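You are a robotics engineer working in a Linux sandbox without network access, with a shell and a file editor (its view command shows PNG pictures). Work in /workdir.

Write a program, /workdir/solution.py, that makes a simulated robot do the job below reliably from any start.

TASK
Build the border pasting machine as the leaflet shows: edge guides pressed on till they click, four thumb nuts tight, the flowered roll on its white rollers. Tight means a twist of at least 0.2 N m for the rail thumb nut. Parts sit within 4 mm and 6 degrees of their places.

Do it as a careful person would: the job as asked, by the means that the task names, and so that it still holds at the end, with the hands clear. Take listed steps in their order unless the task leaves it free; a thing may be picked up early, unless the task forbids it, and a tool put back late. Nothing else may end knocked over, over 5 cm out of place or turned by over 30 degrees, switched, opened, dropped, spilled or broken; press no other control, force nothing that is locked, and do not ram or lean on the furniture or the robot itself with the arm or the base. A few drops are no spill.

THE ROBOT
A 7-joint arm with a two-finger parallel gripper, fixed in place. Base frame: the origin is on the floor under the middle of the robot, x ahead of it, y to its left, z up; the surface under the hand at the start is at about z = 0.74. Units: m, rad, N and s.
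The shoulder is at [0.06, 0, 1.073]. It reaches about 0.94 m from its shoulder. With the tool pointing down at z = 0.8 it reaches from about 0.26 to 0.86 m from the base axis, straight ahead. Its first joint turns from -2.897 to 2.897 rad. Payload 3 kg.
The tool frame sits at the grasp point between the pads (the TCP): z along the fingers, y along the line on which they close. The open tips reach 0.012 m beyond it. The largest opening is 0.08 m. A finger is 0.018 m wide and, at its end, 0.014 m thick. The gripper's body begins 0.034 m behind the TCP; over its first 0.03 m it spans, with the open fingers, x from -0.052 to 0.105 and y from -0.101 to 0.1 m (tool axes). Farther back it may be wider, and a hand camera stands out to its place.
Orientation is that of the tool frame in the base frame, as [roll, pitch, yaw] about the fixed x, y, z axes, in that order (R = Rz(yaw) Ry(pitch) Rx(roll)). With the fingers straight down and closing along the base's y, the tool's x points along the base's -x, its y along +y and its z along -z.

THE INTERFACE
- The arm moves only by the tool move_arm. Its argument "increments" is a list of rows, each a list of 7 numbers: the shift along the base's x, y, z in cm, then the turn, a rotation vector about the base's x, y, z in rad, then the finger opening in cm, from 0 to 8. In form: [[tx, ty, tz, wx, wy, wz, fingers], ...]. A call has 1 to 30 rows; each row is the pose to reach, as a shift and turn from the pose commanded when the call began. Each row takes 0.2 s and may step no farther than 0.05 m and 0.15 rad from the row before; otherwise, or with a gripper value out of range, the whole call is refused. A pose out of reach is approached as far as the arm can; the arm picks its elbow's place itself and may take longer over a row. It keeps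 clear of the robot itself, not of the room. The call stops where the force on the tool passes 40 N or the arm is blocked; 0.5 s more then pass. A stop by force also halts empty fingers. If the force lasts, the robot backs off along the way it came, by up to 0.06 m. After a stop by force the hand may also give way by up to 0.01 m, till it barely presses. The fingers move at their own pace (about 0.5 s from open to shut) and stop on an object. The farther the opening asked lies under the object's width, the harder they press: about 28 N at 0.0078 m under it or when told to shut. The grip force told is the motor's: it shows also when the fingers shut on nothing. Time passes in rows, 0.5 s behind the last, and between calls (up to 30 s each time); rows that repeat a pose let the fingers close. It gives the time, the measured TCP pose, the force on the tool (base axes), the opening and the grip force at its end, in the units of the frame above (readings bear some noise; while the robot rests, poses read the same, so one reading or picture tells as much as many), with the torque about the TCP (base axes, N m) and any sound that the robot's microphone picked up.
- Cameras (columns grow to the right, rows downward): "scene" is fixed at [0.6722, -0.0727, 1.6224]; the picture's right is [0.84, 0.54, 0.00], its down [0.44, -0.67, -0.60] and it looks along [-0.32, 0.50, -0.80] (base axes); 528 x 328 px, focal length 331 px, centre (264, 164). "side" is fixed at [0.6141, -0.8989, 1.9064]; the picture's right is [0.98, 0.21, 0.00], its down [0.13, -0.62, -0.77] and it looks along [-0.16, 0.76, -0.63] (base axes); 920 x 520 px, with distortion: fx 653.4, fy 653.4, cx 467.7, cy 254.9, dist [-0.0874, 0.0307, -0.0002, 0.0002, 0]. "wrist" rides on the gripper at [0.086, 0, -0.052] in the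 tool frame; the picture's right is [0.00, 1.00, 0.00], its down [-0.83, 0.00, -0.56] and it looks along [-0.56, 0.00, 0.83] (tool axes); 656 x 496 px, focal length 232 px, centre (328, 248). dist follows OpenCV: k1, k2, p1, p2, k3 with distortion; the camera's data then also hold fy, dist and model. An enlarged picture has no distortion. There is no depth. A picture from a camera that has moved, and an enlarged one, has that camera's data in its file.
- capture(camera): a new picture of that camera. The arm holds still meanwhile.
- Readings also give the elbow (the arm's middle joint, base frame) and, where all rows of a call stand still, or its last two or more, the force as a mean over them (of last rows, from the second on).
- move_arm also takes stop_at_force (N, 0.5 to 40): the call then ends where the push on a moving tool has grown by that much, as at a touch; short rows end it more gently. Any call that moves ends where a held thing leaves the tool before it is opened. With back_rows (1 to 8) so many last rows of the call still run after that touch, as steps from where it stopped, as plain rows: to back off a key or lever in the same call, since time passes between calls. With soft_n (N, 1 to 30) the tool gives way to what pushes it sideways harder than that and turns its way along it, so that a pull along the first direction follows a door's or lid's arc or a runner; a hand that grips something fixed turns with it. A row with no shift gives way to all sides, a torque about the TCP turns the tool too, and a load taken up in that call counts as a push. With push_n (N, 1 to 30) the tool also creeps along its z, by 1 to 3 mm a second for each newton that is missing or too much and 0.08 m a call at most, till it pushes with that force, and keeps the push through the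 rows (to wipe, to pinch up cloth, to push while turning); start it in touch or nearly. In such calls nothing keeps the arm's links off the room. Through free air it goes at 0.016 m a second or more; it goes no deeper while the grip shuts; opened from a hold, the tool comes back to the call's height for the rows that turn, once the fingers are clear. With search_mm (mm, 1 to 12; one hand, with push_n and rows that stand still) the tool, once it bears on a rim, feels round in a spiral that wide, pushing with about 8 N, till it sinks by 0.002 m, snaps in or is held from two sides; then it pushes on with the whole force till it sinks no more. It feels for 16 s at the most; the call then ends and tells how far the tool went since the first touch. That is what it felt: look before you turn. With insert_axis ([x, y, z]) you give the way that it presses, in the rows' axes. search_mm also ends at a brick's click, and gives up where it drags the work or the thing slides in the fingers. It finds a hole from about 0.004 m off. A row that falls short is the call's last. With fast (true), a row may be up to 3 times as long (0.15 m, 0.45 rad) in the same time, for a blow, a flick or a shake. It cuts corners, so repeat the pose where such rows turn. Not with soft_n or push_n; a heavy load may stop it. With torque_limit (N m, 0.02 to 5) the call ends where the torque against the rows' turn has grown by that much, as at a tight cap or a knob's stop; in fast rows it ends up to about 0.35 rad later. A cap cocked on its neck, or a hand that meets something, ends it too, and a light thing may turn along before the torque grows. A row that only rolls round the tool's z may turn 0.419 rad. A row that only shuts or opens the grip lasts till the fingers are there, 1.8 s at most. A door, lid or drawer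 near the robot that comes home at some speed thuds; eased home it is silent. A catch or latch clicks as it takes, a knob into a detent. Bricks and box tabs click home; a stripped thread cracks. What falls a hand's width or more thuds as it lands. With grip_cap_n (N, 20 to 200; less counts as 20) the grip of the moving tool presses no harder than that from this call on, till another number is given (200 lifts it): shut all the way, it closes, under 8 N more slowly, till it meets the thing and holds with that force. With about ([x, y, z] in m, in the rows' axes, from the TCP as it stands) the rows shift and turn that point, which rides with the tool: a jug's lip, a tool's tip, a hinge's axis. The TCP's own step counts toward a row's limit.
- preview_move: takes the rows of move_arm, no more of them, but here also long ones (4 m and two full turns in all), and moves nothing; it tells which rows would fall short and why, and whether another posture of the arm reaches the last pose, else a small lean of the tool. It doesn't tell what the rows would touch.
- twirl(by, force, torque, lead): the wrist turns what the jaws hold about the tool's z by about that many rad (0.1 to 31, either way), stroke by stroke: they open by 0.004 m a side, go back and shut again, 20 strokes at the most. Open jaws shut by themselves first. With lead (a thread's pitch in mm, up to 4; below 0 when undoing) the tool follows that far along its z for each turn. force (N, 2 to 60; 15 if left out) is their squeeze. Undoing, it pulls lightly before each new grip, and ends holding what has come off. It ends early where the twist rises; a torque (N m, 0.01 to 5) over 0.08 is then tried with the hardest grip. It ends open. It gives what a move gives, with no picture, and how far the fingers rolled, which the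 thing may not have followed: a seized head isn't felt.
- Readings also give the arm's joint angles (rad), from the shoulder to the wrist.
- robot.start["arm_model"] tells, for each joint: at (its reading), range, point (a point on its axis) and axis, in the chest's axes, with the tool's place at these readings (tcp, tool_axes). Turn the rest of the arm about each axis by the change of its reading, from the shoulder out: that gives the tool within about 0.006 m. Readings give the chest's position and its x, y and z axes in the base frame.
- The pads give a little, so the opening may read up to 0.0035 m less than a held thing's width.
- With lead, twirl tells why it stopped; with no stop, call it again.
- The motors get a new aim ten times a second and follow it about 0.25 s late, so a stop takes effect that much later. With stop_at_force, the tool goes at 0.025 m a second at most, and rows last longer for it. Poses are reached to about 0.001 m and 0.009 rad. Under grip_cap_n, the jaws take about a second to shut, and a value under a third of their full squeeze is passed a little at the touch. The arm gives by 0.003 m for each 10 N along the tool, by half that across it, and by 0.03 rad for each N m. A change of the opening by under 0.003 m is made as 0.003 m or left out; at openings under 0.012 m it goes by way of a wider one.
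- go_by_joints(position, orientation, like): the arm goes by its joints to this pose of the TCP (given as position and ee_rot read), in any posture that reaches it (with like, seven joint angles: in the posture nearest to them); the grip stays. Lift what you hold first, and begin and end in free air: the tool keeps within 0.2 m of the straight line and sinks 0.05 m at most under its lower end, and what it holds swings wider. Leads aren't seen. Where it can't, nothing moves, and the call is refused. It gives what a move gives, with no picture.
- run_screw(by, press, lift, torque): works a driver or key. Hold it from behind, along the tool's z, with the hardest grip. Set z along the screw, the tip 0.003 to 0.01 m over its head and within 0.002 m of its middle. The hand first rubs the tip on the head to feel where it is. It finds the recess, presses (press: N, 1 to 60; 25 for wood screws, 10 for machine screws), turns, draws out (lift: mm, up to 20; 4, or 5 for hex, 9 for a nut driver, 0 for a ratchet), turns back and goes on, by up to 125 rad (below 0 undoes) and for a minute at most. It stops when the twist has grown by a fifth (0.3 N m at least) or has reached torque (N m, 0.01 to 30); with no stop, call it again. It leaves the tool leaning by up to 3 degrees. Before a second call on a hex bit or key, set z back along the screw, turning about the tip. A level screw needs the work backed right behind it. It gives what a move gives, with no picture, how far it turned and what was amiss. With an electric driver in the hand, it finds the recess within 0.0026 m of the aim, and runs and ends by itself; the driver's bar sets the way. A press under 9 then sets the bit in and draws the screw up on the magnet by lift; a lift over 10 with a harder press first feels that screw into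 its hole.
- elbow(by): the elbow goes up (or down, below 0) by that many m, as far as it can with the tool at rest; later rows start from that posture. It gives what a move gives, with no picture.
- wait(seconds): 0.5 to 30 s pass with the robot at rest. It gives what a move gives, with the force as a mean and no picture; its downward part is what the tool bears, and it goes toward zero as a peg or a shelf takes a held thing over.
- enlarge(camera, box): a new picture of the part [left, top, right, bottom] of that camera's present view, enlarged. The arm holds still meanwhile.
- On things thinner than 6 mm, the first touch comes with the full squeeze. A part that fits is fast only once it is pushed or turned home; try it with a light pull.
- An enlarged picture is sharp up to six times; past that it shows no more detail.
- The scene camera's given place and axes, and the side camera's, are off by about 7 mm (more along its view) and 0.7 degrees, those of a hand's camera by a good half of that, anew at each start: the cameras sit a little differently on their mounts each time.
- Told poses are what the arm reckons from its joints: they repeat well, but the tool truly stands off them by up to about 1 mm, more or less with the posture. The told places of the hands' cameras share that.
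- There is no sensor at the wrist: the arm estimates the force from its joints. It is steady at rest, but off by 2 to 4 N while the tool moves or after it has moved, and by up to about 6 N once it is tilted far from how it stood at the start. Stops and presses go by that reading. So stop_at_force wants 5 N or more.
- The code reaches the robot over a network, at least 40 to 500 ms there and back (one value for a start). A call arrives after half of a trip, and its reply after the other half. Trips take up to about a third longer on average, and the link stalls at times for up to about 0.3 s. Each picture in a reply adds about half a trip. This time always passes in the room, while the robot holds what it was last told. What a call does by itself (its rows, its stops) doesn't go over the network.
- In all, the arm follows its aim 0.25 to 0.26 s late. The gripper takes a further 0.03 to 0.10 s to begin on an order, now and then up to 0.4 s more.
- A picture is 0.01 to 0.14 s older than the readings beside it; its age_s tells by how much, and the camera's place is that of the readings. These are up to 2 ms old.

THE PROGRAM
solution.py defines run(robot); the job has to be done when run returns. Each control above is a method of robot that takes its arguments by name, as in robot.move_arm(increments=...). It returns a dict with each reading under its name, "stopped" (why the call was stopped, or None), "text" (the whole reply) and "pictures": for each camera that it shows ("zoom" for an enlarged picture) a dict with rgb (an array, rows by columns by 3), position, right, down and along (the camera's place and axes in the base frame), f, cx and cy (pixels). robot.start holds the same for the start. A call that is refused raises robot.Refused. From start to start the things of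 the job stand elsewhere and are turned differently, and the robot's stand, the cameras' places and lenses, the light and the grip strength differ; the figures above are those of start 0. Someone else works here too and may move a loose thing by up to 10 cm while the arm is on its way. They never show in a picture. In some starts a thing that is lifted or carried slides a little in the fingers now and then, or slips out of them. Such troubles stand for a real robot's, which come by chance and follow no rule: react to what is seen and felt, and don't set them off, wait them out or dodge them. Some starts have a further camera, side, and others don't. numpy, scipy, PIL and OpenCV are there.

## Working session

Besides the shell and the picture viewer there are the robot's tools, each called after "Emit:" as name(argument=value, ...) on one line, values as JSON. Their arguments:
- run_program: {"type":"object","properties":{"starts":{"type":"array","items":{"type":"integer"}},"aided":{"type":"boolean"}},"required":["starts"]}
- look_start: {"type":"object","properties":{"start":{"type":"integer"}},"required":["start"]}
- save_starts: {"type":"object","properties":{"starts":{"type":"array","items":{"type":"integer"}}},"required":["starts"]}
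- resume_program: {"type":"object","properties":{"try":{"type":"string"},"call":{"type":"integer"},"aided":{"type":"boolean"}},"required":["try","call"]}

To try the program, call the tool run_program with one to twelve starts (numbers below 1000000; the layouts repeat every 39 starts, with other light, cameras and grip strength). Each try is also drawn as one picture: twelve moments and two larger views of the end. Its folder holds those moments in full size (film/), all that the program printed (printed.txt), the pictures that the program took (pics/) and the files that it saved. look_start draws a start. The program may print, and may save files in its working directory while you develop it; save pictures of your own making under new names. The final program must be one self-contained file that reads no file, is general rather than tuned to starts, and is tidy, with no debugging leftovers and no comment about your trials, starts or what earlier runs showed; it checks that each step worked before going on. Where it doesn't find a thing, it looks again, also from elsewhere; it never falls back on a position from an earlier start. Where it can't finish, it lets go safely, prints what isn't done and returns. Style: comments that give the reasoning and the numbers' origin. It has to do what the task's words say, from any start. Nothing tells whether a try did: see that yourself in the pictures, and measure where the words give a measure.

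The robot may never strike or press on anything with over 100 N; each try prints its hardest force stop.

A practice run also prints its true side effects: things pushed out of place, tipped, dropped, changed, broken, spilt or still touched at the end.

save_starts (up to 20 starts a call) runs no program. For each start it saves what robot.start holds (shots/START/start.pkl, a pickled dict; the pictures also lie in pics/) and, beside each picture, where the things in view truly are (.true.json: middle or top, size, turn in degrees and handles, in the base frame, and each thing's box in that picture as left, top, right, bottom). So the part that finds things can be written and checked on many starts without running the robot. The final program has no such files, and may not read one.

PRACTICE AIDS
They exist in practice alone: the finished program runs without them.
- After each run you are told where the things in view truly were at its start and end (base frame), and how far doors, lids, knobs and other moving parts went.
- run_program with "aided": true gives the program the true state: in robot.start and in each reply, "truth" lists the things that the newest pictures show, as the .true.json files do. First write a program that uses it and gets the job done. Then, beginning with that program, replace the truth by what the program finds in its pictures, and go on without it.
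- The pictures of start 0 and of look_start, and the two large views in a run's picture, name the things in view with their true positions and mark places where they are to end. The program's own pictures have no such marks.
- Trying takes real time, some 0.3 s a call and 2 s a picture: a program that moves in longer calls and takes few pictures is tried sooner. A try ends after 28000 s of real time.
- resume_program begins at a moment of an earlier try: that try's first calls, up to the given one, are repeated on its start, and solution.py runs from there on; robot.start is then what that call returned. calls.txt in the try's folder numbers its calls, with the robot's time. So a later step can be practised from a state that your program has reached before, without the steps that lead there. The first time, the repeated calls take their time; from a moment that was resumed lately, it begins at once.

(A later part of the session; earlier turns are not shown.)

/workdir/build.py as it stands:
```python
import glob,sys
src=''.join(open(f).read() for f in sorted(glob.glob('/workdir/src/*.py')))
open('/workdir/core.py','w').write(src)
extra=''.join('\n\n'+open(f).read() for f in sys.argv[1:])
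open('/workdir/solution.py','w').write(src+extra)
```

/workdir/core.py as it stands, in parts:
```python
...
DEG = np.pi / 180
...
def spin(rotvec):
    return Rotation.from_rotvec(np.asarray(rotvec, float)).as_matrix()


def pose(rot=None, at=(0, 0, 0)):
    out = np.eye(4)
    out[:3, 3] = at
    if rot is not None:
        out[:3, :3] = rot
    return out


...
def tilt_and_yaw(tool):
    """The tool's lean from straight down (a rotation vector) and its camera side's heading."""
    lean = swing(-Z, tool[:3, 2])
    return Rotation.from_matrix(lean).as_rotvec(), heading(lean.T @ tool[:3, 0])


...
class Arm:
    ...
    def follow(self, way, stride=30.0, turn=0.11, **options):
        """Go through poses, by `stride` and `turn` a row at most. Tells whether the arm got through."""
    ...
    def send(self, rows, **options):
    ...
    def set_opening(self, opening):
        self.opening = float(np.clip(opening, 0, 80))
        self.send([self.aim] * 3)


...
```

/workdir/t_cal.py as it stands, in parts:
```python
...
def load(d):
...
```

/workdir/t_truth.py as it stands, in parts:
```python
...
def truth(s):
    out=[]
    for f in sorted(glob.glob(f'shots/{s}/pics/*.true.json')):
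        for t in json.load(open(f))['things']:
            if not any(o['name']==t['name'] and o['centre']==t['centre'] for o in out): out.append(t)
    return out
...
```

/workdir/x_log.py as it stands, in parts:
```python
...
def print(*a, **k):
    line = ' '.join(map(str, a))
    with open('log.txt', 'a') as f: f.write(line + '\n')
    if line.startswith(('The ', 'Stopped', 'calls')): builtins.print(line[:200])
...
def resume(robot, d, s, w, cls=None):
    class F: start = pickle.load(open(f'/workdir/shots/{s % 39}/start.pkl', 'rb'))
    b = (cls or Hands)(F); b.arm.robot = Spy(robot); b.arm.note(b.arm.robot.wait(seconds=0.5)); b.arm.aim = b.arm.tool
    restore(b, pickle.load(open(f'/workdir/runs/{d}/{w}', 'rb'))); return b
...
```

View /workdir/v/m.png

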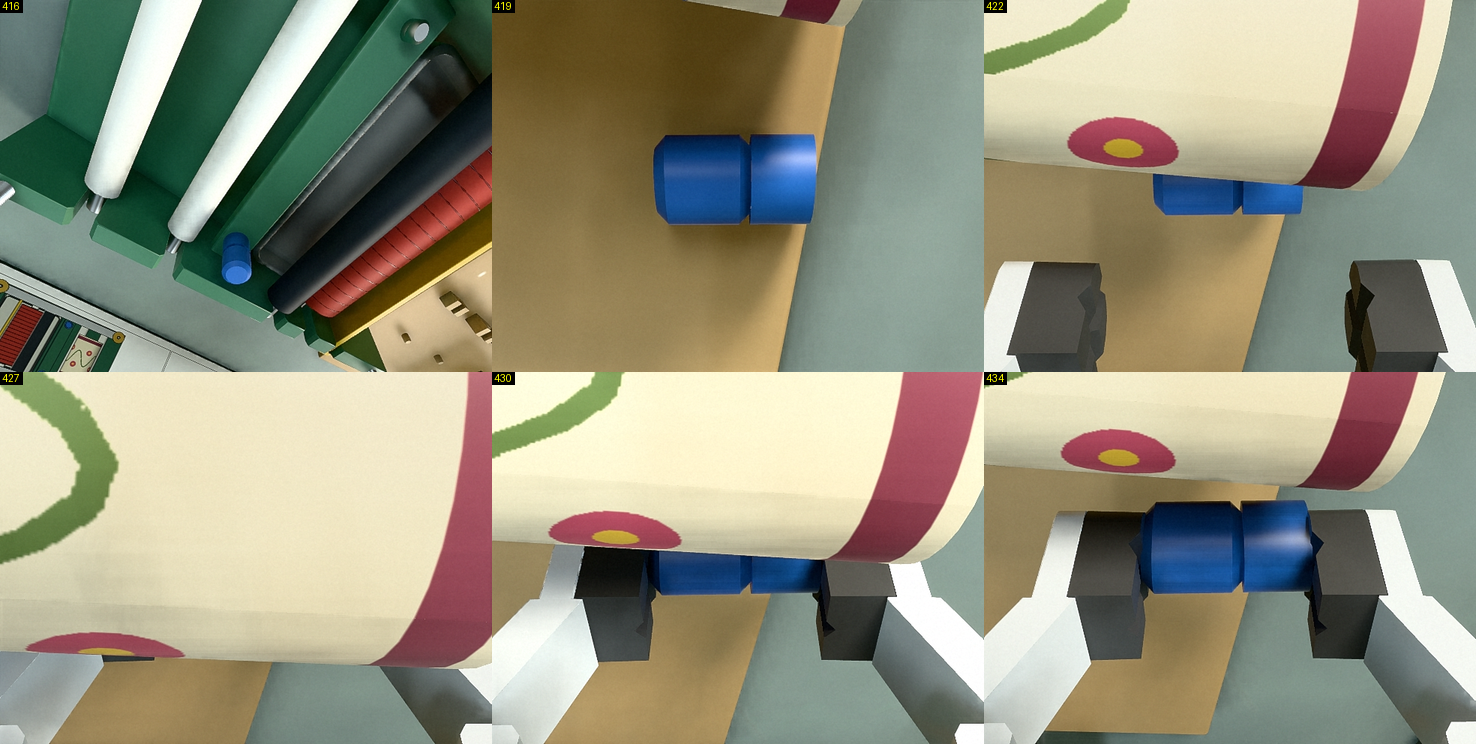

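```bash
cd /workdir && python build.py x_log.py x_run.py && python -c "import ast;ast.parse(open('solution.py').read())"
```

```text
(no output)
```

Emit:
run_program(starts=[69,70,110,72,74,76])

```text
start 69: the program ran to its end; ended at 2209 s after 886 calls; force stops 0; side effects: none; picture: runs/037_start69/film.png
truly, at the start (base frame, m): pasting machine frame middle [0.306, 0.479, 0.789], turned -43.0 degrees; ribbed paste roller middle [-0.029, 0.693, 0.776], turned -46.0 degrees; press roller middle [0.012, 0.651, 0.764], turned -46.0 degrees; idler roller middle [0.045, 0.617, 0.762], turned -46.0 degrees; idler roller middle [0.077, 0.584, 0.762], turned -46.0 degrees; wiper bar middle [0.111, 0.549, 0.764], turned -46.0 degrees; flowered border roll middle [0.102, 0.767, 0.773], turned -46.0 degrees; paste trough middle [0.595, 0.303, 0.76], turned 142.0 degrees; keeper rail middle [0.433, 0.199, 0.76], turned -45.0 degrees; keeper rail middle [0.463, 0.23, 0.76], turned -45.0 degrees; edge guide middle [0.159, 0.728, 0.755], turned -9.0 degrees; edge guide middle [0.2, 0.612, 0.755], turned 128.0 degrees; rail thumb nut middle [0.432, 0.144, 0.755], turned 161.0 degrees; rail thumb nut middle [0.353, 0.162, 0.751], turned -134.0 degrees; rail thumb nut middle [0.46, 0.326, 0.755], turned 42.0 degrees; rail thumb nut middle [0.494, 0.079, 0.755], turned 62.0 degrees
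truly, at the end (base frame, m): pasting machine frame middle [0.304, 0.478, 0.789], turned -44.0 degrees; ribbed paste roller middle [0.341, 0.444, 0.783], turned 136.0 degrees; press roller middle [0.32, 0.462, 0.803], turned 136.0 degrees; idler roller middle [0.272, 0.51, 0.79], turned 136.0 degrees; idler roller middle [0.241, 0.54, 0.79], turned -44.0 degrees; wiper bar middle [0.36, 0.427, 0.798], turned -44.0 degrees; flowered border roll middle [0.256, 0.525, 0.815], turned -44.0 degrees; paste trough middle [0.343, 0.443, 0.763], turned 136.0 degrees; keeper rail middle [0.353, 0.529, 0.819], turned -44.0 degrees; keeper rail middle [0.256, 0.427, 0.819], turned -44.0 degrees; edge guide middle [0.329, 0.528, 0.802], turned -168.0 degrees; edge guide middle [0.256, 0.451, 0.802], turned -85.0 degrees; rail thumb nut middle [0.34, 0.347, 0.83], turned -154.0 degrees; rail thumb nut middle [0.436, 0.449, 0.83], turned -46.0 degrees; rail thumb nut middle [0.269, 0.609, 0.83], turned 76.0 degrees; rail thumb nut middle [0.172, 0.508, 0.83], turned 135.0 degrees
The machine is built.
calls 886 real 3733 s

start 70: the program ran to its end; ended at 2503 s after 1062 calls; force stops 0; side effects: none; picture: runs/037_start70/film.png
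truly, at the start (base frame, m): pasting machine frame middle [0.407, 0.393, 0.789], turned 23.0 degrees; ribbed paste roller middle [0.087, 0.622, 0.776], turned -48.0 degrees; press roller middle [0.126, 0.579, 0.764], turned -48.0 degrees; idler roller middle [0.158, 0.543, 0.762], turned -48.0 degrees; idler roller middle [0.188, 0.508, 0.762], turned -48.0 degrees; wiper bar middle [0.22, 0.473, 0.764], turned -48.0 degrees; flowered border roll middle [0.221, 0.69, 0.773], turned -48.0 degrees; paste trough middle [0.735, 0.197, 0.76], turned -40.0 degrees; keeper rail middle [0.59, 0.126, 0.76], turned -43.0 degrees; keeper rail middle [0.619, 0.158, 0.76], turned -43.0 degrees; edge guide middle [0.189, 0.773, 0.747], turned 131.0 degrees; edge guide middle [0.305, 0.619, 0.755], turned 144.0 degrees; rail thumb nut middle [0.55, 0.106, 0.755], turned 43.0 degrees; rail thumb nut middle [0.443, 0.198, 0.747], turned 158.0 degrees; rail thumb nut middle [0.603, 0.328, 0.755], turned -69.0 degrees; rail thumb nut middle [0.577, 0.268, 0.755], turned 172.0 degrees
truly, at the end (base frame, m): pasting machine frame middle [0.408, 0.391, 0.789], turned 22.0 degrees; ribbed paste roller middle [0.454, 0.409, 0.783], turned -158.0 degrees; press roller middle [0.43, 0.399, 0.803], turned -158.0 degrees; idler roller middle [0.326, 0.359, 0.79], turned 22.0 degrees; idler roller middle [0.366, 0.374, 0.79], turned 22.0 degrees; wiper bar middle [0.479, 0.418, 0.798], turned -158.0 degrees; flowered border roll middle [0.346, 0.367, 0.815], turned 22.0 degrees; paste trough middle [0.455, 0.412, 0.763], turned 22.0 degrees; keeper rail middle [0.433, 0.326, 0.819], turned -158.0 degrees; keeper rail middle [0.382, 0.456, 0.819], turned -158.0 degrees; edge guide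 middle [0.373, 0.435, 0.802], turned -135.0 degrees; edge guide middle [0.413, 0.336, 0.802], turned 107.0 degrees; rail thumb nut middle [0.274, 0.413, 0.83], turned 30.0 degrees; rail thumb nut middle [0.49, 0.499, 0.83], turned 79.0 degrees; rail thumb nut middle [0.326, 0.283, 0.83], turned -128.0 degrees; rail thumb nut middle [0.542, 0.369, 0.83], turned 135.0 degrees
The machine is built.
calls 1062 real 4271 s

start 110: the program ran to its end; ended at 2185 s after 863 calls; force stops 0; side effects: none; picture: runs/037_start110/film.png
truly, at the start (base frame, m): pasting machine frame middle [0.406, 0.466, 0.789], turned -130.0 degrees; ribbed paste roller middle [0.093, 0.678, 0.776], turned -45.0 degrees; press roller middle [0.134, 0.637, 0.764], turned -45.0 degrees; idler roller middle [0.168, 0.603, 0.762], turned -45.0 degrees; idler roller middle [0.201, 0.571, 0.762], turned -45.0 degrees; wiper bar middle [0.334, 0.63, 0.762], turned 131.0 degrees; flowered border roll middle [0.222, 0.754, 0.773], turned -45.0 degrees; paste trough middle [0.724, 0.348, 0.76], turned -54.0 degrees; keeper rail middle [0.575, 0.202, 0.76], turned -46.0 degrees; keeper rail middle [0.606, 0.232, 0.76], turned -46.0 degrees; edge guide middle [0.315, 0.744, 0.752], turned 70.0 degrees; edge guide middle [0.372, 0.739, 0.748], turned -139.0 degrees; rail thumb nut middle [0.477, 0.233, 0.755], turned -46.0 degrees; rail thumb nut middle [0.435, 0.258, 0.751], turned -95.0 degrees; rail thumb nut middle [0.623, 0.075, 0.755], turned -61.0 degrees; rail thumb nut middle [0.513, 0.186, 0.755], turned -118.0 degrees
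truly, at the end (base frame, m): pasting machine frame middle [0.406, 0.465, 0.789], turned -130.0 degrees; ribbed paste roller middle [0.374, 0.427, 0.783], turned 50.0 degrees; press roller middle [0.391, 0.447, 0.803], turned 50.0 degrees; idler roller middle [0.462, 0.532, 0.79], turned 50.0 degrees; idler roller middle [0.436, 0.5, 0.79], turned 50.0 degrees; wiper bar middle [0.357, 0.407, 0.798], turned -130.0 degrees; flowered border roll middle [0.448, 0.517, 0.815], turned 50.0 degrees; paste trough middle [0.372, 0.425, 0.763], turned -129.0 degrees; keeper rail middle [0.46, 0.42, 0.819], turned -130.0 degrees; keeper rail middle [0.352, 0.51, 0.819], turned -130.0 degrees; edge guide middle [0.457, 0.443, 0.802], turned 23.0 degrees; edge guide middle [0.376, 0.511, 0.802], turned 156.0 degrees; rail thumb nut middle [0.427, 0.599, 0.83], turned -63.0 degrees; rail thumb nut middle [0.385, 0.331, 0.83], turned -145.0 degrees; rail thumb nut middle [0.278, 0.421, 0.83], turned -20.0 degrees; rail thumb nut middle [0.534, 0.509, 0.83], turned -147.0 degrees
The machine is built.
calls 863 real 3710 s

start 72: the program ran to its end; ended at 2677 s after 1092 calls; force stops 0; side effects: none; picture: runs/037_start72/film.png
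truly, at the start (base frame, m): pasting machine frame middle [0.539, 0.437, 0.789], turned -50.0 degrees; ribbed paste roller middle [0.174, 0.63, 0.776], turned -50.0 degrees; press roller middle [0.211, 0.585, 0.764], turned -50.0 degrees; idler roller middle [0.242, 0.549, 0.762], turned -50.0 degrees; idler roller middle [0.272, 0.514, 0.762], turned -50.0 degrees; wiper bar middle [0.303, 0.477, 0.764], turned -50.0 degrees; flowered border roll middle [0.309, 0.695, 0.773], turned -50.0 degrees; paste trough middle [0.806, 0.245, 0.76], turned -77.0 degrees; keeper rail middle [0.639, 0.108, 0.76], turned -46.0 degrees; keeper rail middle [0.67, 0.138, 0.76], turned -46.0 degrees; edge guide middle [0.274, 0.417, 0.755], turned 39.0 degrees; edge guide middle [0.334, 0.601, 0.755], turned -67.0 degrees; rail thumb nut middle [0.493, 0.166, 0.747], turned -4.0 degrees; rail thumb nut middle [0.672, 0.3, 0.755], turned 149.0 degrees; rail thumb nut middle [0.624, 0.052, 0.755], turned -46.0 degrees; rail thumb nut middle [0.672, -0.011, 0.755], turned 52.0 degrees
truly, at the end (base frame, m): pasting machine frame middle [0.539, 0.436, 0.789], turned -50.0 degrees; ribbed paste roller middle [0.571, 0.399, 0.783], turned -50.0 degrees; press roller middle [0.554, 0.419, 0.803], turned -50.0 degrees; idler roller middle [0.482, 0.504, 0.79], turned 130.0 degrees; idler roller middle [0.51, 0.472, 0.79], turned -50.0 degrees; wiper bar middle [0.588, 0.378, 0.798], turned -50.0 degrees; flowered border roll middle [0.496, 0.488, 0.815], turned -50.0 degrees; paste trough middle [0.573, 0.397, 0.763], turned -50.0 degrees; keeper rail middle [0.592, 0.482, 0.819], turned -50.0 degrees; keeper rail middle [0.485, 0.392, 0.819], turned -50.0 degrees; edge guide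 middle [0.488, 0.414, 0.802], turned 41.0 degrees; edge guide middle [0.569, 0.483, 0.802], turned 90.0 degrees; rail thumb nut middle [0.667, 0.393, 0.83], turned -76.0 degrees; rail thumb nut middle [0.41, 0.48, 0.83], turned -178.0 degrees; rail thumb nut middle [0.56, 0.303, 0.83], turned 5.0 degrees; rail thumb nut middle [0.517, 0.57, 0.83], turned 116.0 degrees
The machine is built.
calls 1092 real 4309 s

start 74: the program ran to its end; ended at 2268 s after 851 calls; force stops 0; side effects: none; picture: runs/037_start74/film.png
truly, at the start (base frame, m): pasting machine frame middle [0.374, 0.416, 0.789], turned -142.0 degrees; ribbed paste roller middle [0.054, 0.66, 0.776], turned -43.0 degrees; press roller middle [0.097, 0.62, 0.764], turned -43.0 degrees; idler roller middle [0.132, 0.587, 0.762], turned -43.0 degrees; idler roller middle [0.165, 0.556, 0.762], turned -43.0 degrees; wiper bar middle [0.282, 0.572, 0.761], turned 127.0 degrees; flowered border roll middle [0.181, 0.74, 0.773], turned -43.0 degrees; paste trough middle [0.683, 0.228, 0.76], turned 128.0 degrees; keeper rail middle [0.535, 0.187, 0.76], turned -55.0 degrees; keeper rail middle [0.57, 0.211, 0.76], turned -55.0 degrees; edge guide middle [0.174, 0.808, 0.755], turned 46.0 degrees; edge guide middle [0.287, 0.654, 0.755], turned 34.0 degrees; rail thumb nut middle [0.652, 0.351, 0.755], turned 1.0 degrees; rail thumb nut middle [0.477, 0.183, 0.755], turned -55.0 degrees; rail thumb nut middle [0.574, 0.344, 0.755], turned -159.0 degrees; rail thumb nut middle [0.527, 0.076, 0.755], turned -161.0 degrees
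truly, at the end (base frame, m): pasting machine frame middle [0.374, 0.416, 0.789], turned -142.0 degrees; ribbed paste roller middle [0.334, 0.385, 0.783], turned 39.0 degrees; press roller middle [0.356, 0.401, 0.803], turned 38.0 degrees; idler roller middle [0.443, 0.471, 0.79], turned 38.0 degrees; idler roller middle [0.409, 0.445, 0.79], turned 38.0 degrees; wiper bar middle [0.313, 0.37, 0.798], turned -142.0 degrees; flowered border roll middle [0.426, 0.458, 0.815], turned 38.0 degrees; paste trough middle [0.333, 0.384, 0.763], turned 38.0 degrees; keeper rail middle [0.331, 0.471, 0.819], turned -142.0 degrees; keeper rail middle [0.417, 0.361, 0.819], turned -142.0 degrees; edge guide middle [0.419, 0.384, 0.802], turned -1.0 degrees; edge guide middle [0.353, 0.468, 0.802], turned 121.0 degrees; rail thumb nut middle [0.508, 0.433, 0.83], turned -43.0 degrees; rail thumb nut middle [0.239, 0.399, 0.83], turned -44.0 degrees; rail thumb nut middle [0.421, 0.543, 0.83], turned -151.0 degrees; rail thumb nut middle [0.326, 0.289, 0.83], turned -129.0 degrees
The machine is built.
calls 851 real 3799 s

start 76: the program ran to its end; ended at 2218 s after 877 calls; force stops 0; side effects: none; picture: runs/037_start76/film.png
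truly, at the start (base frame, m): pasting machine frame middle [0.305, 0.438, 0.789], turned 49.0 degrees; ribbed paste roller middle [-0.004, 0.651, 0.776], turned -45.0 degrees; press roller middle [0.037, 0.61, 0.764], turned -45.0 degrees; idler roller middle [0.071, 0.576, 0.762], turned -45.0 degrees; idler roller middle [0.103, 0.543, 0.762], turned -45.0 degrees; wiper bar middle [0.137, 0.509, 0.764], turned -45.0 degrees; flowered border roll middle [0.125, 0.726, 0.773], turned -45.0 degrees; paste trough middle [0.628, 0.25, 0.76], turned 154.0 degrees; keeper rail middle [0.486, 0.171, 0.76], turned -34.0 degrees; keeper rail middle [0.51, 0.206, 0.76], turned -34.0 degrees; edge guide middle [0.248, 0.702, 0.747], turned 29.0 degrees; edge guide middle [0.264, 0.597, 0.755], turned -81.0 degrees; rail thumb nut middle [0.452, 0.3, 0.755], turned 45.0 degrees; rail thumb nut middle [0.426, 0.123, 0.755], turned 80.0 degrees; rail thumb nut middle [0.486, 0.354, 0.755], turned -72.0 degrees; rail thumb nut middle [0.329, 0.187, 0.75], turned -115.0 degrees
truly, at the end (base frame, m): pasting machine frame middle [0.305, 0.437, 0.789], turned 49.0 degrees; ribbed paste roller middle [0.338, 0.475, 0.783], turned -131.0 degrees; press roller middle [0.321, 0.455, 0.803], turned -131.0 degrees; idler roller middle [0.247, 0.37, 0.79], turned 49.0 degrees; idler roller middle [0.275, 0.402, 0.79], turned 49.0 degrees; wiper bar middle [0.356, 0.494, 0.798], turned 49.0 degrees; flowered border roll middle [0.261, 0.387, 0.815], turned 49.0 degrees; paste trough middle [0.339, 0.477, 0.763], turned -131.0 degrees; keeper rail middle [0.358, 0.391, 0.819], turned -131.0 degrees; keeper rail middle [0.253, 0.483, 0.819], turned -131.0 degrees; edge guide middle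 [0.255, 0.46, 0.802], turned -16.0 degrees; edge guide middle [0.334, 0.39, 0.802], turned 159.0 degrees; rail thumb nut middle [0.281, 0.303, 0.83], turned 13.0 degrees; rail thumb nut middle [0.434, 0.478, 0.83], turned 69.0 degrees; rail thumb nut middle [0.176, 0.396, 0.83], turned -102.0 degrees; rail thumb nut middle [0.329, 0.57, 0.83], turned -29.0 degrees
The machine is built.
calls 877 real 3654 s
```

```bash
cd /workdir && python digest.py 037 12; cat runs/037_start69/printed.txt | head; ls runs/037_start69 | head -30
```

```text
037_start69 The machine is built. calls 886 real 3733 s |  {} boards 2 fixtures 3  grip gives tw [0.24, 0.38, 0.35, 0.37]
   minq {'find_leaflet': (0.8, 'white', '27'), 'check_part': (0.5, 'blue', '346'), 'grip': (0.62, '3', '250'), 'fit_frame': (0.67, 'green', '853'), 'check_seat': (0.72, 'black', '272')}
  s6 edge guide: the edge guide is not where it was
037_start70 The machine is built. calls 1062 real 4271 s |  {} boards 2 fixtures 3  grip gives tw [0.26, 0.14, 0.17, 0.36, 0.31, 0.45]
   minq {'find_leaflet': (0.84, 'white', '27'), 'check_part': (0.13, 'blue', '415'), 'grip': (0.67, '3', '285'), 'fit_frame': (0.69, 'green', '707'), 'check_seat': (0.65, 'black', '306')}
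  s2 slid pic218 q=0.87 d=[-3.1, -0.6, 6.3] r=[0.6, -12.2, 1.2] w=3.6 model
  s2 slid pic226 q=0.88 d=[-6.2, 0.7, -0.2] r=[-0.4, -22.1, -0.2] w=2.8 model
  s2 wiper: the wiper met something 27 mm over its place
  s2 slid pic232 q=0.91 d=[-3.9, -0.2, 0.8] r=[0.4, -10.8, -0.2] w=2.8 model
  s2 slid pic241 q=0.79 d=[0.7, 0.2, -3.4] r=[-0.1, 1.3, -0.7] w=2.8 model
  s3 press roller: the press roller is not where it was
  s4 white roller: the white roller is not where it was
  s5 white roller: the white roller is not where it was
  s6 edge guide: the edge guide is not where it was
  s7 flowered roll g0.0 [0.2 x0 y0 o62] [0.0 x0 y0 o58] halt0 daring 0.8 call 499 9s at [220.0, 690.0, 774.0]
  s7 edge guide: the flowered roll is not where it was
  s7 flowered roll g0.0 [0.2 x0 y0 o62] [0.0 x0 y0 o58] halt0 daring 0.8 call 508 9s at [213.0, 699.0, 774.0]
  ... 4 more
037_start72 The machine is built. calls 1092 real 4309 s |  {} boards 2 fixtures 3  grip gives tw [0.18, 0.17, 0.31, 0.34, 0.33, 0.39]
   minq {'find_leaflet': (0.67, 'white', '27'), 'check_part': (0.71, 'brass', '1003'), 'grip': (0.2, '7', '654'), 'fit_frame': (0.73, 'green', '1017'), 'check_seat': (0.75, 'blue', '619')}
  s5 white roller: the arm was held up on its way (stopped in row 10: the held thing left the tool; the commanded pose is now the measured one)
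  s5 white roller: no white roller was found that the fingers can get at
  s5 white roller: no white roller was found that the fingers can get at
  s5 white roller: no white roller was found that the fingers can get at
  s5 white roller: no white roller was found that the fingers can get at
  s5 white roller: no white roller was found that the fingers can get at
  s5 white roller shove: [-53.0, -45.0] [1.1 x0 y15 o13] [1.1 x0 y15 o13] seat daring 0.8 call 503 14s at [388.0, 487.0, 749.0]
  s5 white roller g2.0 [3.9 x-10 y0 o21] [0.1 x0 y0 o24] seat daring 1.6 call 520 8s at [339.0, 442.0, 749.0]
  s7 edge guide: the arm was held up on its way (stopped in row 20: the held thing left the tool; the commanded pose is now the measured one)
037_start74 The machine is built. calls 851 real 3799 s |  {} boards 2 fixtures 3  grip gives tw [0.08, 0.21, 0.24, 0.39, 0.3]
   minq {'find_leaflet': (0.84, 'white', '27'), 'check_part': (0.07, 'brass', '682'), 'grip': (0.04, '7', '406'), 'fit_frame': (0.63, 'green', '553'), 'check_seat': (0.7, 'white', '504')}
  s12 thumb nut: the thumb nut is not where it was
037_start76 The machine is built. calls 877 real 3654 s |  {} boards 2 fixtures 3  grip gives tw [0.39, 0.6, 0.37, 0.43]
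   minq {'find_leaflet': (0.87, 'white', '27'), 'check_part': (0.33, 'yellow', '208'), 'grip': (0.61, '3', '257'), 'fit_frame': (0.73, 'green', '573'), 'check_seat': (0.66, 'black', '278')}
  s2 wiper: the wiper is not where it was
037_start110 The machine is built. calls 863 real 3710 s |  {} boards 2 fixtures 3  grip gives tw [0.48, 0.44, 0.47, 0.35]
   minq {'find_leaflet': (0.84, 'white', '27'), 'check_part': (0.67, 'brass', '750'), 'grip': (0.58, '3', '250'), 'fit_frame': (0.69, 'green', '830'), 'check_seat': (0.74, 'black', '271')}
  s7 edge guide: the edge guide cannot be set down as it now sits in the fingers
  s7 edge guide g0.0 [0.0 x2 y-44 o6] [3.3 x2 y-44 o23] halt9 daring 1.6 call 449 18s at [171.0, 579.0, 755.0]
  s10 search
  s13 slid pic761 q=0.86 d=[0.3, -0.1, -1.5] r=[-0.2, -5.7, 0.1] w=24.7 model
The machine is built.
calls 886 real 3733 s
calls.txt
film
film.png
log.txt
pics
printed.txt
solution.py
tools.pkl
w_1.pkl
w_10.pkl
w_11.pkl
w_12.pkl
w_13.pkl
w_14.pkl
w_2.pkl
w_3.pkl
w_4.pkl
w_5.pkl
w_6.pkl
w_7.pkl
w_8.pkl
w_9.pkl
w_stock.pkl
```

View /workdir/runs/037_start70/film.png

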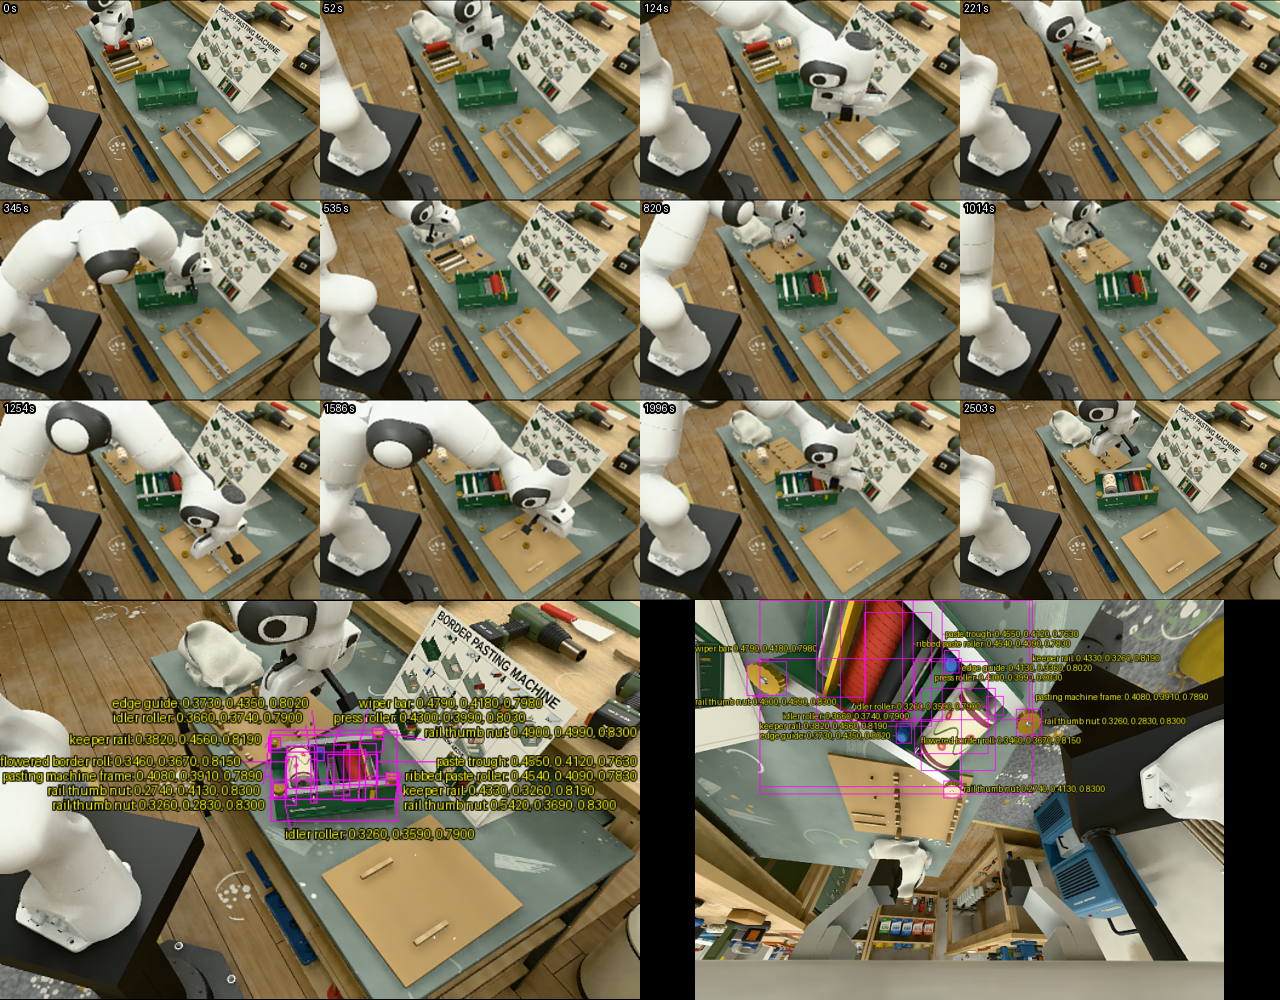

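```bash
cd /workdir && grep -h -B3 "tighten" runs/037_start74/log.txt | cut -c1-330 | grep -v "^--" | head -24; echo; grep -h "tighten" runs/037_start7[02]/log.txt runs/037_start69/log.txt | cut -c1-200
```

```text
   #562 twirl rows=0 {'by': 31, 'lead': 1.0, 'torque': 0.25} t=1189 z=842.9 F=[-3.1, -1.2, 2.9] w=39.3 q3=-0.31  ['mean force: [-3.01, -1.09, 2.45]', 'fingers rolled: 18.675', 'strokes: 7']
   #563 twirl rows=0 {'by': 31, 'lead': 1.0, 'torque': 0.25} t=1259 z=840.7 F=[-2.3, 1.1, 1.4] w=39.3 q3=-0.34  ['mean force: [-2.08, 1.15, 1.67]', 'fingers rolled: 18.85', 'strokes: 7']
   #564 twirl rows=0 {'by': 31, 'lead': 1.0, 'torque': 0.25} t=1280 z=840.5 F=[-2.6, -0.9, 2.4] w=39.9 q3=0.19 the twist at the wrist rose to the torque asked for ['mean force: [-2.6, -0.96, 2.44]', 'fingers rolled: 0.367', 'strokes: 2', 'stopped: the twist at the wrist rose to the torque asked for']
   tighten 0.09 [0.1, 0.09, 0.03, 0.05, 0.03, -0.09, 0.07, 0.15, 0.1, 0.13, 0.17, 0.08, 0.02, -0.07, 0.0, 0.02] gives 0.08
   #589 twirl rows=0 {'by': 31, 'lead': 1.0, 'torque': 0.25} t=1320 z=840.4 F=[-2.1, -0.3, 0.7] w=40.3 q3=-0.12 the twist at the wrist rose to the torque asked for ['mean force: [-2.25, -0.25, 0.72]', 'fingers rolled: 0.908', 'strokes: 2', 'stopped: the twist at the wrist rose to the torque asked for']
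   tighten -0.02 [-0.04, 0.04, 0.17, 0.19, 0.15, 0.16, 0.13, 0.14, 0.08, 0.0, 0.01, -0.04, -0.15, -0.15, -0.15, -0.03] gives 0.21
   #646 twirl rows=0 {'by': 31, 'lead': 1.0, 'torque': 0.25} t=1464 z=843.1 F=[-0.7, 0.2, 0.5] w=38.9 q3=-0.54  ['mean force: [-0.72, 0.23, 0.26]', 'fingers rolled: 17.977', 'strokes: 7']
   #647 twirl rows=0 {'by': 31, 'lead': 1.0, 'torque': 0.25} t=1534 z=840.0 F=[-2.3, 0.2, 2.6] w=38.9 q3=-0.22  ['mean force: [-2.4, 0.26, 2.6]', 'fingers rolled: 18.675', 'strokes: 7']
   #648 twirl rows=0 {'by': 31, 'lead': 1.0, 'torque': 0.25} t=1619 z=840.2 F=[-0.5, -0.5, 0.9] w=38.6 q3=0.30 the twist at the wrist rose to the torque asked for ['mean force: [-0.49, -0.5, 0.84]', 'fingers rolled: 11.659', 'strokes: 9', 'stopped: the twist at the wrist rose to the torque asked for']
   tighten 0.0 [0.13, 0.06, -0.02, 0.04, 0.04, -0.01, -0.15, 0.11, 0.16, 0.2, 0.24, 0.08, 0.1, 0.07, -0.01, -0.05] gives 0.24
   #726 twirl rows=0 {'by': 31, 'lead': 1.0, 'torque': 0.25} t=1822 z=842.2 F=[-2.4, 1.5, 2.0] w=38.9 q3=-0.58  ['mean force: [-2.52, 1.18, 1.91]', 'fingers rolled: 18.5', 'strokes: 7']
   #727 twirl rows=0 {'by': 31, 'lead': 1.0, 'torque': 0.25} t=1890 z=839.4 F=[-3.0, 3.2, 0.5] w=38.9 q3=0.12  ['mean force: [-2.99, 3.21, 0.55]', 'fingers rolled: 18.5', 'strokes: 7']
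   #728 twirl rows=0 {'by': 31, 'lead': 1.0, 'torque': 0.25} t=1932 z=839.2 F=[-1.6, 2.2, -0.2] w=38.9 q3=0.47 the twist at the wrist rose to the torque asked for ['mean force: [-1.57, 2.1, -0.13]', 'fingers rolled: 2.827', 'strokes: 5', 'stopped: the twist at the wrist rose to the torque asked for']
   tighten 0.0 [0.07, 0.02, 0.0, 0.26, 0.26, 0.27, 0.34, 0.27, 0.22, 0.39, 0.25, 0.25, 0.1, 0.13, 0.08, 0.12] gives 0.39
   #785 twirl rows=0 {'by': 31, 'lead': 1.0, 'torque': 0.25} t=2077 z=842.4 F=[-0.8, 0.4, 1.5] w=39.9 q3=0.20  ['mean force: [-0.82, 0.35, 1.42]', 'fingers rolled: 18.326', 'strokes: 7']
   #786 twirl rows=0 {'by': 31, 'lead': 1.0, 'torque': 0.25} t=2136 z=839.6 F=[-1.7, 2.0, -0.4] w=38.9 q3=0.26  ['mean force: [-1.57, 1.91, -0.46]', 'fingers rolled: 15.708', 'strokes: 6']
   #787 twirl rows=0 {'by': 31, 'lead': 1.0, 'torque': 0.25} t=2171 z=838.4 F=[-1.5, 0.5, 1.8] w=38.6 q3=0.42 the twist at the wrist rose to the torque asked for ['mean force: [-1.6, 0.51, 1.84]', 'fingers rolled: 3.944', 'strokes: 4', 'stopped: the twist at the wrist rose to the torque asked for']
   tighten 0.05 [0.3, 0.21, 0.24, 0.21, 0.09, 0.07, 0.05, 0.16, 0.25, 0.27, 0.29, 0.35, 0.27, 0.09, 0.09, 0.07] gives 0.3

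   tighten 0.07 [0.24, 0.24, 0.26, 0.22, 0.17, 0.09, 0.15, 0.33, 0.31, 0.22, 0.09, 0.17, 0.05, 0.06, 0.08, -0.02] gives 0.26
   tighten 0.2 [0.34, 0.27, 0.16, 0.12, 0.02, -0.08, 0.08, 0.2, 0.31, 0.25, 0.29, 0.18, 0.2, 0.12, 0.18, 0.17] gives 0.14
   tighten 0.13 [0.14, 0.2, 0.14, 0.04, 0.05, 0.23, 0.3, 0.25, 0.23, 0.2, 0.21, 0.23, 0.14, 0.21, 0.21, 0.16] gives 0.17
   tighten -0.09 [0.05, 0.05, 0.09, 0.08, 0.04, 0.23, 0.25, 0.27, 0.22, 0.21, 0.12, 0.11, 0.04, 0.13, 0.01, 0.05] gives 0.36
   tighten -0.1 [-0.04, -0.05, -0.01, 0.03, -0.04, 0.03, 0.17, 0.19, 0.17, 0.21, 0.21, 0.12, 0.16, 0.13, 0.05, 0.05] gives 0.31
   tighten -0.05 [0.21, 0.19, 0.15, 0.11, 0.09, 0.18, -0.01, 0.2, 0.34, 0.36, 0.4, 0.24, 0.13, 0.22, 0.12, 0.14] gives 0.45
   tighten 0.01 [0.05, 0.18, 0.12, -0.02, -0.03, 0.06, 0.08, 0.16, 0.19, 0.09, 0.12, 0.12, -0.01, -0.03, 0.06, -0.09] gives 0.18
   tighten -0.05 [-0.04, 0.0, 0.02, 0.08, -0.05, -0.05, 0.07, 0.09, 0.12, 0.11, 0.09, 0.02, -0.04, -0.03, -0.07, -0.08] gives 0.17
   tighten -0.15 [0.16, 0.1, 0.09, -0.03, 0.03, -0.01, 0.03, 0.05, -0.01, -0.08, -0.14, -0.04, 0.04, 0.13, 0.16, 0.08] gives 0.31
   tighten -0.1 [0.03, 0.06, -0.02, 0.0, 0.07, 0.1, 0.24, 0.23, 0.15, 0.08, 0.11, 0.0, 0.04, -0.09, -0.1, -0.08] gives 0.34
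   tighten -0.13 [0.03, 0.07, 0.01, -0.08, -0.06, -0.01, 0.12, 0.18, 0.18, 0.2, 0.17, 0.12, 0.07, -0.05, -0.03, -0.07] gives 0.33
   tighten -0.11 [0.11, 0.01, 0.01, 0.02, -0.07, 0.09, 0.18, 0.17, 0.28, 0.21, 0.08, 0.06, 0.15, 0.13, 0.01, -0.03] gives 0.39
   tighten 0.16 [0.29, 0.31, 0.28, 0.03, 0.21, 0.18, 0.35, 0.4, 0.4, 0.4, 0.33, 0.33, 0.36, 0.27, 0.24, 0.2] gives 0.24
   tighten 0.1 [0.28, 0.38, 0.31, 0.28, 0.26, 0.16, 0.18, 0.24, 0.33, 0.48, 0.46, 0.41, 0.3, 0.31, 0.31, 0.28] gives 0.38
   tighten 0.14 [0.24, 0.16, 0.26, 0.33, 0.39, 0.49, 0.44, 0.48, 0.3, 0.36, 0.37, 0.33, 0.34, 0.2, 0.23, 0.2] gives 0.35
   tighten 0.16 [0.14, 0.28, 0.11, 0.3, 0.1, -0.02, 0.26, 0.36, 0.49, 0.53, 0.43, 0.43, 0.42, 0.36, 0.33, 0.29] gives 0.37
```

```bash
cd /workdir && awk '/== step 5/,/== step 6/' runs/037_start72/log.txt | grep -v "fit recognise \(brass\|blue\)" | cut -c1-170 | head -70
```

```text
== step 5 white roller from call 299
white roller g0.0 [0.2 x0 y0 o28] [0.1 x0 y0 o24] seat daring 0.0 call 299 0s at [242.0, 550.0, 763.0]
   fit check_part white pic302 n=1 q=0.93 d=[-0.3, -0.2, 0.1] r=[-0.1, 0.1, 0.0]
   fit check_part white pic305 n=2 q=0.95 d=[-0.3, -0.3, 0.1] r=[-0.0, 0.0, 0.0]
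   board [-0.1, 0.0, 0.0]
   grip pic310 q=0.86 d=[-0.1, -0.2, 0.1] r=[0.0, -0.2, -0.0] w=15.3 learn
   grip pic313 q=0.90 d=[-0.0, -0.0, 0.1] r=[0.0, -0.0, 0.0] w=15.3 imprint
   #314 move_arm rows=19 {} t=582 z=860.5 F=[-0.5, 0.4, 0.4] w=6.2 q3=-0.59 stopped in row 10: the held thing left the tool; the commanded pose is now the measured on 
white roller: the arm was held up on its way (stopped in row 10: the held thing left the tool; the commanded pose is now the measured one)
   fit recognise white pic322 n=2 q=0.31 d=[-0.3, -0.1, 0.2] r=[2.1, 2.1, -0.1]
   fit recognise white pic334 n=2 q=0.80 d=[0.0, -0.1, 0.1] r=[-2.7, -2.7, -0.0]
white roller: no white roller was found that the fingers can get at
white roller: no white roller was found that the fingers can get at
   #356 elbow rows=0 {'by': 0.3} t=682 z=1093.5 F=[0.5, -0.2, 0.9] w=26.2 q3=-0.60  
   board [0.2, 1.5, 0.1]
   board [0.6, 1.0, -0.2]
   fit recognise white pic377 n=2 q=0.91 d=[-0.0, -0.0, -0.0] r=[-0.0, 0.0, -0.0]
   fit recognise white pic383 n=2 q=0.89 d=[-0.1, -0.1, 0.3] r=[-0.1, 0.1, -0.0]
   fit recognise white pic401 n=2 q=0.81 d=[0.0, 0.0, -0.1] r=[-0.1, -0.2, 0.0]
   fit recognise white pic419 n=2 q=0.94 d=[-0.0, -0.0, -0.0] r=[-6.7, -5.7, -0.0]
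white roller: no white roller was found that the fingers can get at
white roller: no white roller was found that the fingers can get at
white roller: no white roller was found that the fingers can get at
   board [-0.6, -0.0, -0.0]
   board [0.4, -0.7, -0.0]
   fit recognise white pic461 n=2 q=0.91 d=[-0.0, -0.0, 0.1] r=[0.0, -0.0, -0.0]
   fit recognise white pic467 n=2 q=0.89 d=[-0.0, -0.0, -0.1] r=[-0.0, 0.0, -0.0]
   fit recognise white pic485 n=2 q=0.81 d=[0.0, -0.0, -0.0] r=[0.2, 0.3, -0.0]
   fit recognise white pic503 n=2 q=0.94 d=[0.0, 0.0, -0.0] r=[-4.1, -3.5, -0.0]
white roller shove: [-53.0, -45.0] [1.1 x0 y15 o13] [1.1 x0 y15 o13] seat daring 0.8 call 503 14s at [388.0, 487.0, 749.0]
   fit check_part white pic506 n=1 q=0.89 d=[-0.2, 0.2, -0.1] r=[-0.3, 0.3, 0.0]
   fit check_part white pic509 n=2 q=0.87 d=[-0.2, 0.1, -0.2] r=[-0.2, 0.2, 0.1]
   board [0.9, -1.1, 0.0]
   fit recognise white pic520 n=2 q=0.85 d=[0.0, 0.0, -0.0] r=[0.9, 0.8, 0.0]
white roller g2.0 [3.9 x-10 y0 o21] [0.1 x0 y0 o24] seat daring 1.6 call 520 8s at [339.0, 442.0, 749.0]
   fit check_part white pic523 n=1 q=0.90 d=[0.4, -0.3, 0.4] r=[-0.8, 0.8, 0.2]
   fit check_part white pic526 n=2 q=0.87 d=[0.1, -0.3, -0.1] r=[-0.1, 0.1, -0.0]
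   board [0.0, -0.2, -0.2]
   grip pic531 q=0.78 d=[0.6, -0.5, -0.1] r=[0.0, 0.2, 0.0] w=15.0 learn
   grip pic534 q=0.86 d=[-0.1, 0.0, 0.1] r=[-0.0, -0.0, -0.0] w=15.0 imprint
   fit fit_frame green pic537 n=1 q=0.84 d=[-0.2, -0.7, 0.1] r=[0.0, -0.0, -0.1]
   fit fit_frame green pic540 n=2 q=0.85 d=[-0.5, -1.0, 0.5] r=[0.0, -0.1, -0.1]
   grip pic542 q=0.89 d=[0.1, -0.0, 0.0] r=[0.0, 0.1, -0.0] w=15.0 imprint
   lowered [0.2, 0.4, 0.5] F [-0.5, 0.2, 1.4]
   fit fit_frame green pic552 n=2 q=0.82 d=[0.1, 0.1, 0.1] r=[0.0, -0.0, 0.1]
   fit check_seat white pic552 n=2 q=0.90 d=[0.5, 0.7, 1.0] r=[0.1, -0.1, 0.0]
== step 6 edge guide from call 552
```

```bash
cd /workdir && cat x_try.py; sed -n 555,592p runs/037_start74/calls.txt | cut -c1-150; grep -n "== step 1[01]" runs/037_start74/log.txt; cat t_truth.py | head -20; python - <<'E'
import json,glob
f=sorted(glob.glob('/workdir/shots/0/pics/*wrist*.true.json')+glob.glob('/workdir/shots/0/pics/*scene*.true.json'))[0]
t=json.load(open(f)); t=t if isinstance(t,list) else list(t.values())[0]
print([x for x in t if 'nut' in x['name']][:1])
E
```

```text
def run(robot):
    b = resume(robot, '030_start59', 20, 'w_7.pkl', Job); arm = b.arm; arm.opening = 6
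    note = arm.note
    def spy(r):
        note(r); builtins.print('tool', r1(arm.tool[:3, 3]), r1(tilt_and_yaw(arm.tool)[0] / DEG), 'F', r1(arm.force), 'w', r1(arm.width), (arm.stopped or '')[:20], arm.heard); return r
    arm.note = spy
    part = b.loose(GUIDE)[0]; goal = flat(434.3, 354.8, 802, 0); part.held = Grip(inv(shifted(goal, 1.8 * Z)) @ arm.tool, 15, 0); b.load = part
    press, n = b.press, []
    def skip(lowest):
        n.append(1)
        if len(n) > 1: press(lowest)
    b.press = skip
    b.press_on(part, Move(0, None, None, Hold(0, None, 23), None, None), goal)
555 1118.9 s wait
556 1119.3 s enlarge
557 1120.8 s wait
558 1121.1 s enlarge
559 1122.6 s move_arm
560 1125.9 s move_arm
561 1127.5 s move_arm
562 1189.2 s twirl
563 1259.1 s twirl
564 1280.3 s twirl
565 1281.3 s move_arm
566 1282.2 s move_arm
567 1283.3 s move_arm
568 1284.3 s move_arm
569 1285.3 s move_arm
570 1286.3 s move_arm
571 1287.9 s move_arm
572 1288.9 s move_arm
573 1289.9 s move_arm
574 1290.9 s move_arm
575 1292.0 s move_arm
576 1293.0 s move_arm
577 1294.0 s move_arm
578 1295.0 s move_arm
579 1296.0 s move_arm
580 1297.1 s move_arm
581 1298.1 s move_arm
582 1299.1 s move_arm
583 1300.1 s move_arm
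584 1301.1 s move_arm
585 1302.2 s move_arm
586 1303.2 s move_arm
587 1304.2 s move_arm
588 1305.8 s move_arm
589 1320.4 s twirl
590 1322.0 s move_arm
591 1323.1 s move_arm
592 1324.1 s move_arm
175:== step 10 thumb nut from call 536
195:== step 11 thumb nut from call 620
import json,glob,pickle,numpy as np
def truth(s):
    out=[]
    for f in sorted(glob.glob(f'shots/{s}/pics/*.true.json')):
        for t in json.load(open(f))['things']:
            if not any(o['name']==t['name'] and o['centre']==t['centre'] for o in out): out.append(t)
    return out
if __name__=='__main__':
  for s in range(39):
    T=truth(s); d=pickle.load(open(f'shots/{s}/start.pkl','rb'))
    g=lambda n:[t for t in T if t['name']==n]
    f=lambda t:"(%.3f %.3f %.3f y%d t%d)"%(*t['centre'],t['yaw'],t['tilt'])
    print(s,len(T),'side' in d['pictures'],'F',f(g('pasting machine frame')[0]),'R',f(g('ribbed paste roller')[0]),'T',f(g('paste trough')[0]),'G',*[f(t) for t in g('edge guide')], 'N',[ (t['tilt'],t['centre'][2]) for t in g('rail thumb nut')])Traceback (most recent call last):
  File "<stdin>", line 4, in <module>
TypeError: 'float' object is not iterable
```

```bash
cd /workdir && python - <<'E'
from t_truth import truth
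print([x for x in truth(0) if 'nut' in x['name']][:1])
E
cat > x_try.py <<'E'
def run(robot):
    b = resume(robot, '037_start74', 35, 'w_10.pkl', Job); arm = b.arm; arm.robot = robot; arm.opening = arm.width
    out = open('exp.txt', 'w'); last = {}
    note = arm.note
    def spy(r):
        note(r); last['r'] = r; return r
    arm.note = spy
    def say(tag, look=False):
        r = last['r']; nut = ''
        T = (robot.capture(camera='wrist') if look else r).get('truth', ())
        for t in T:
            if 'nut' in t['name'] and np.linalg.norm(np.array(t['centre']) * 1000 - arm.tool[:3, 3]) < 25: nut = f"nut {t['yaw']} z {t['centre'][2]}"
        out.write(f"{tag} yaw {tilt_and_yaw(arm.tool)[1] / DEG:.2f} aim {tilt_and_yaw(arm.aim)[1] / DEG:.2f} Mz {arm.twist:.3f} w {arm.width:.2f} g {r['finger_force']} q7 {arm.joints[6]:.2f} {nut}\n"); out.flush()
    def sweep(tag, n=16, step=0.04):
        opening = arm.opening
        arm.follow([arm.aim @ pose(spin((min(0, 0.9 - arm.joints[6]) if step > 0 else max(0, -2 - arm.joints[6])) * Z))]); say(tag + ' open', True)
        arm.set_opening(0); say(tag + ' shut', True)
        for i in range(n):
            arm.send([arm.aim @ pose(spin(step * Z))]); say(f'{tag} {i}', i % 2 == 1)
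        arm.note(robot.wait(seconds=1)); say(tag + ' wait')
        arm.set_opening(opening); say(tag + ' opened', True)
    def diffs(tag, n, step):
        opening = arm.opening
        for i in range(n):
            arm.set_opening(0); say(f'{tag} {i} shut')
            arm.send([arm.aim @ pose(spin(step * Z))]); say(f'{tag} {i} turned')
            arm.set_opening(opening); say(f'{tag} {i} opened', True)
    sweep('free', 10); diffs('free', 3, 0.1)
    for _ in range(3):
        r = arm.note(robot.twirl(by=31, lead=1.0, torque=0.25)); arm.aim, arm.opening = arm.tool, arm.width
        say('twirl ' + repr([l for l in r['text'].splitlines() if 'rolled' in l or 'stopped' in l]), True)
        if arm.stopped: break
    sweep('A'); sweep('B'); diffs('D', 6, 0.1); sweep('back', 14, -0.02)
E
python build.py x_log.py x_try.py
```

```text
[{'name': 'rail thumb nut', 'centre': [0.551, 0.42, 0.755], 'size': [0.026, 0.026, 0.014], 'yaw': 40.0, 'tilt': 0, 'foot_top_z': [0.748, 0.762], 'box': [315, 199, 324, 208]}]
```

Emit:
resume_program(try="037_start74", call=562, aided=true)

```text
start 74: the program ran to its end; ended at 1429 s after 153 calls; force stops 0; side effects: none; picture: runs/038_start74/film.png
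truly, at the start (base frame, m): pasting machine frame middle [0.374, 0.416, 0.789], turned -142.0 degrees; ribbed paste roller middle [0.054, 0.66, 0.776], turned -43.0 degrees; press roller middle [0.097, 0.62, 0.764], turned -43.0 degrees; idler roller middle [0.132, 0.587, 0.762], turned -43.0 degrees; idler roller middle [0.165, 0.556, 0.762], turned -43.0 degrees; wiper bar middle [0.282, 0.572, 0.761], turned 127.0 degrees; flowered border roll middle [0.181, 0.74, 0.773], turned -43.0 degrees; paste trough middle [0.683, 0.228, 0.76], turned 128.0 degrees; keeper rail middle [0.535, 0.187, 0.76], turned -55.0 degrees; keeper rail middle [0.57, 0.211, 0.76], turned -55.0 degrees; edge guide middle [0.174, 0.808, 0.755], turned 46.0 degrees; edge guide middle [0.287, 0.654, 0.755], turned 34.0 degrees; rail thumb nut middle [0.652, 0.351, 0.755], turned 1.0 degrees; rail thumb nut middle [0.477, 0.183, 0.755], turned -55.0 degrees; rail thumb nut middle [0.574, 0.344, 0.755], turned -159.0 degrees; rail thumb nut middle [0.527, 0.076, 0.755], turned -161.0 degrees
truly, at the end (base frame, m): pasting machine frame middle [0.373, 0.417, 0.789], turned -142.0 degrees; ribbed paste roller middle [0.334, 0.385, 0.783], turned 39.0 degrees; press roller middle [0.356, 0.402, 0.803], turned 38.0 degrees; idler roller middle [0.442, 0.472, 0.79], turned 38.0 degrees; idler roller middle [0.409, 0.445, 0.79], turned 38.0 degrees; wiper bar middle [0.313, 0.37, 0.798], turned -141.0 degrees; flowered border roll middle [0.181, 0.74, 0.773], turned -43.0 degrees; paste trough middle [0.333, 0.384, 0.763], turned 38.0 degrees; keeper rail middle [0.331, 0.472, 0.819], turned -142.0 degrees; keeper rail middle [0.417, 0.362, 0.819], turned -142.0 degrees; edge guide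 middle [0.419, 0.385, 0.802], turned -1.0 degrees; edge guide middle [0.353, 0.468, 0.802], turned 121.0 degrees; rail thumb nut middle [0.652, 0.351, 0.755], turned 1.0 degrees; rail thumb nut middle [0.477, 0.183, 0.755], turned -55.0 degrees; rail thumb nut middle [0.421, 0.543, 0.83], turned -150.0 degrees; rail thumb nut middle [0.527, 0.076, 0.755], turned -161.0 degrees
```

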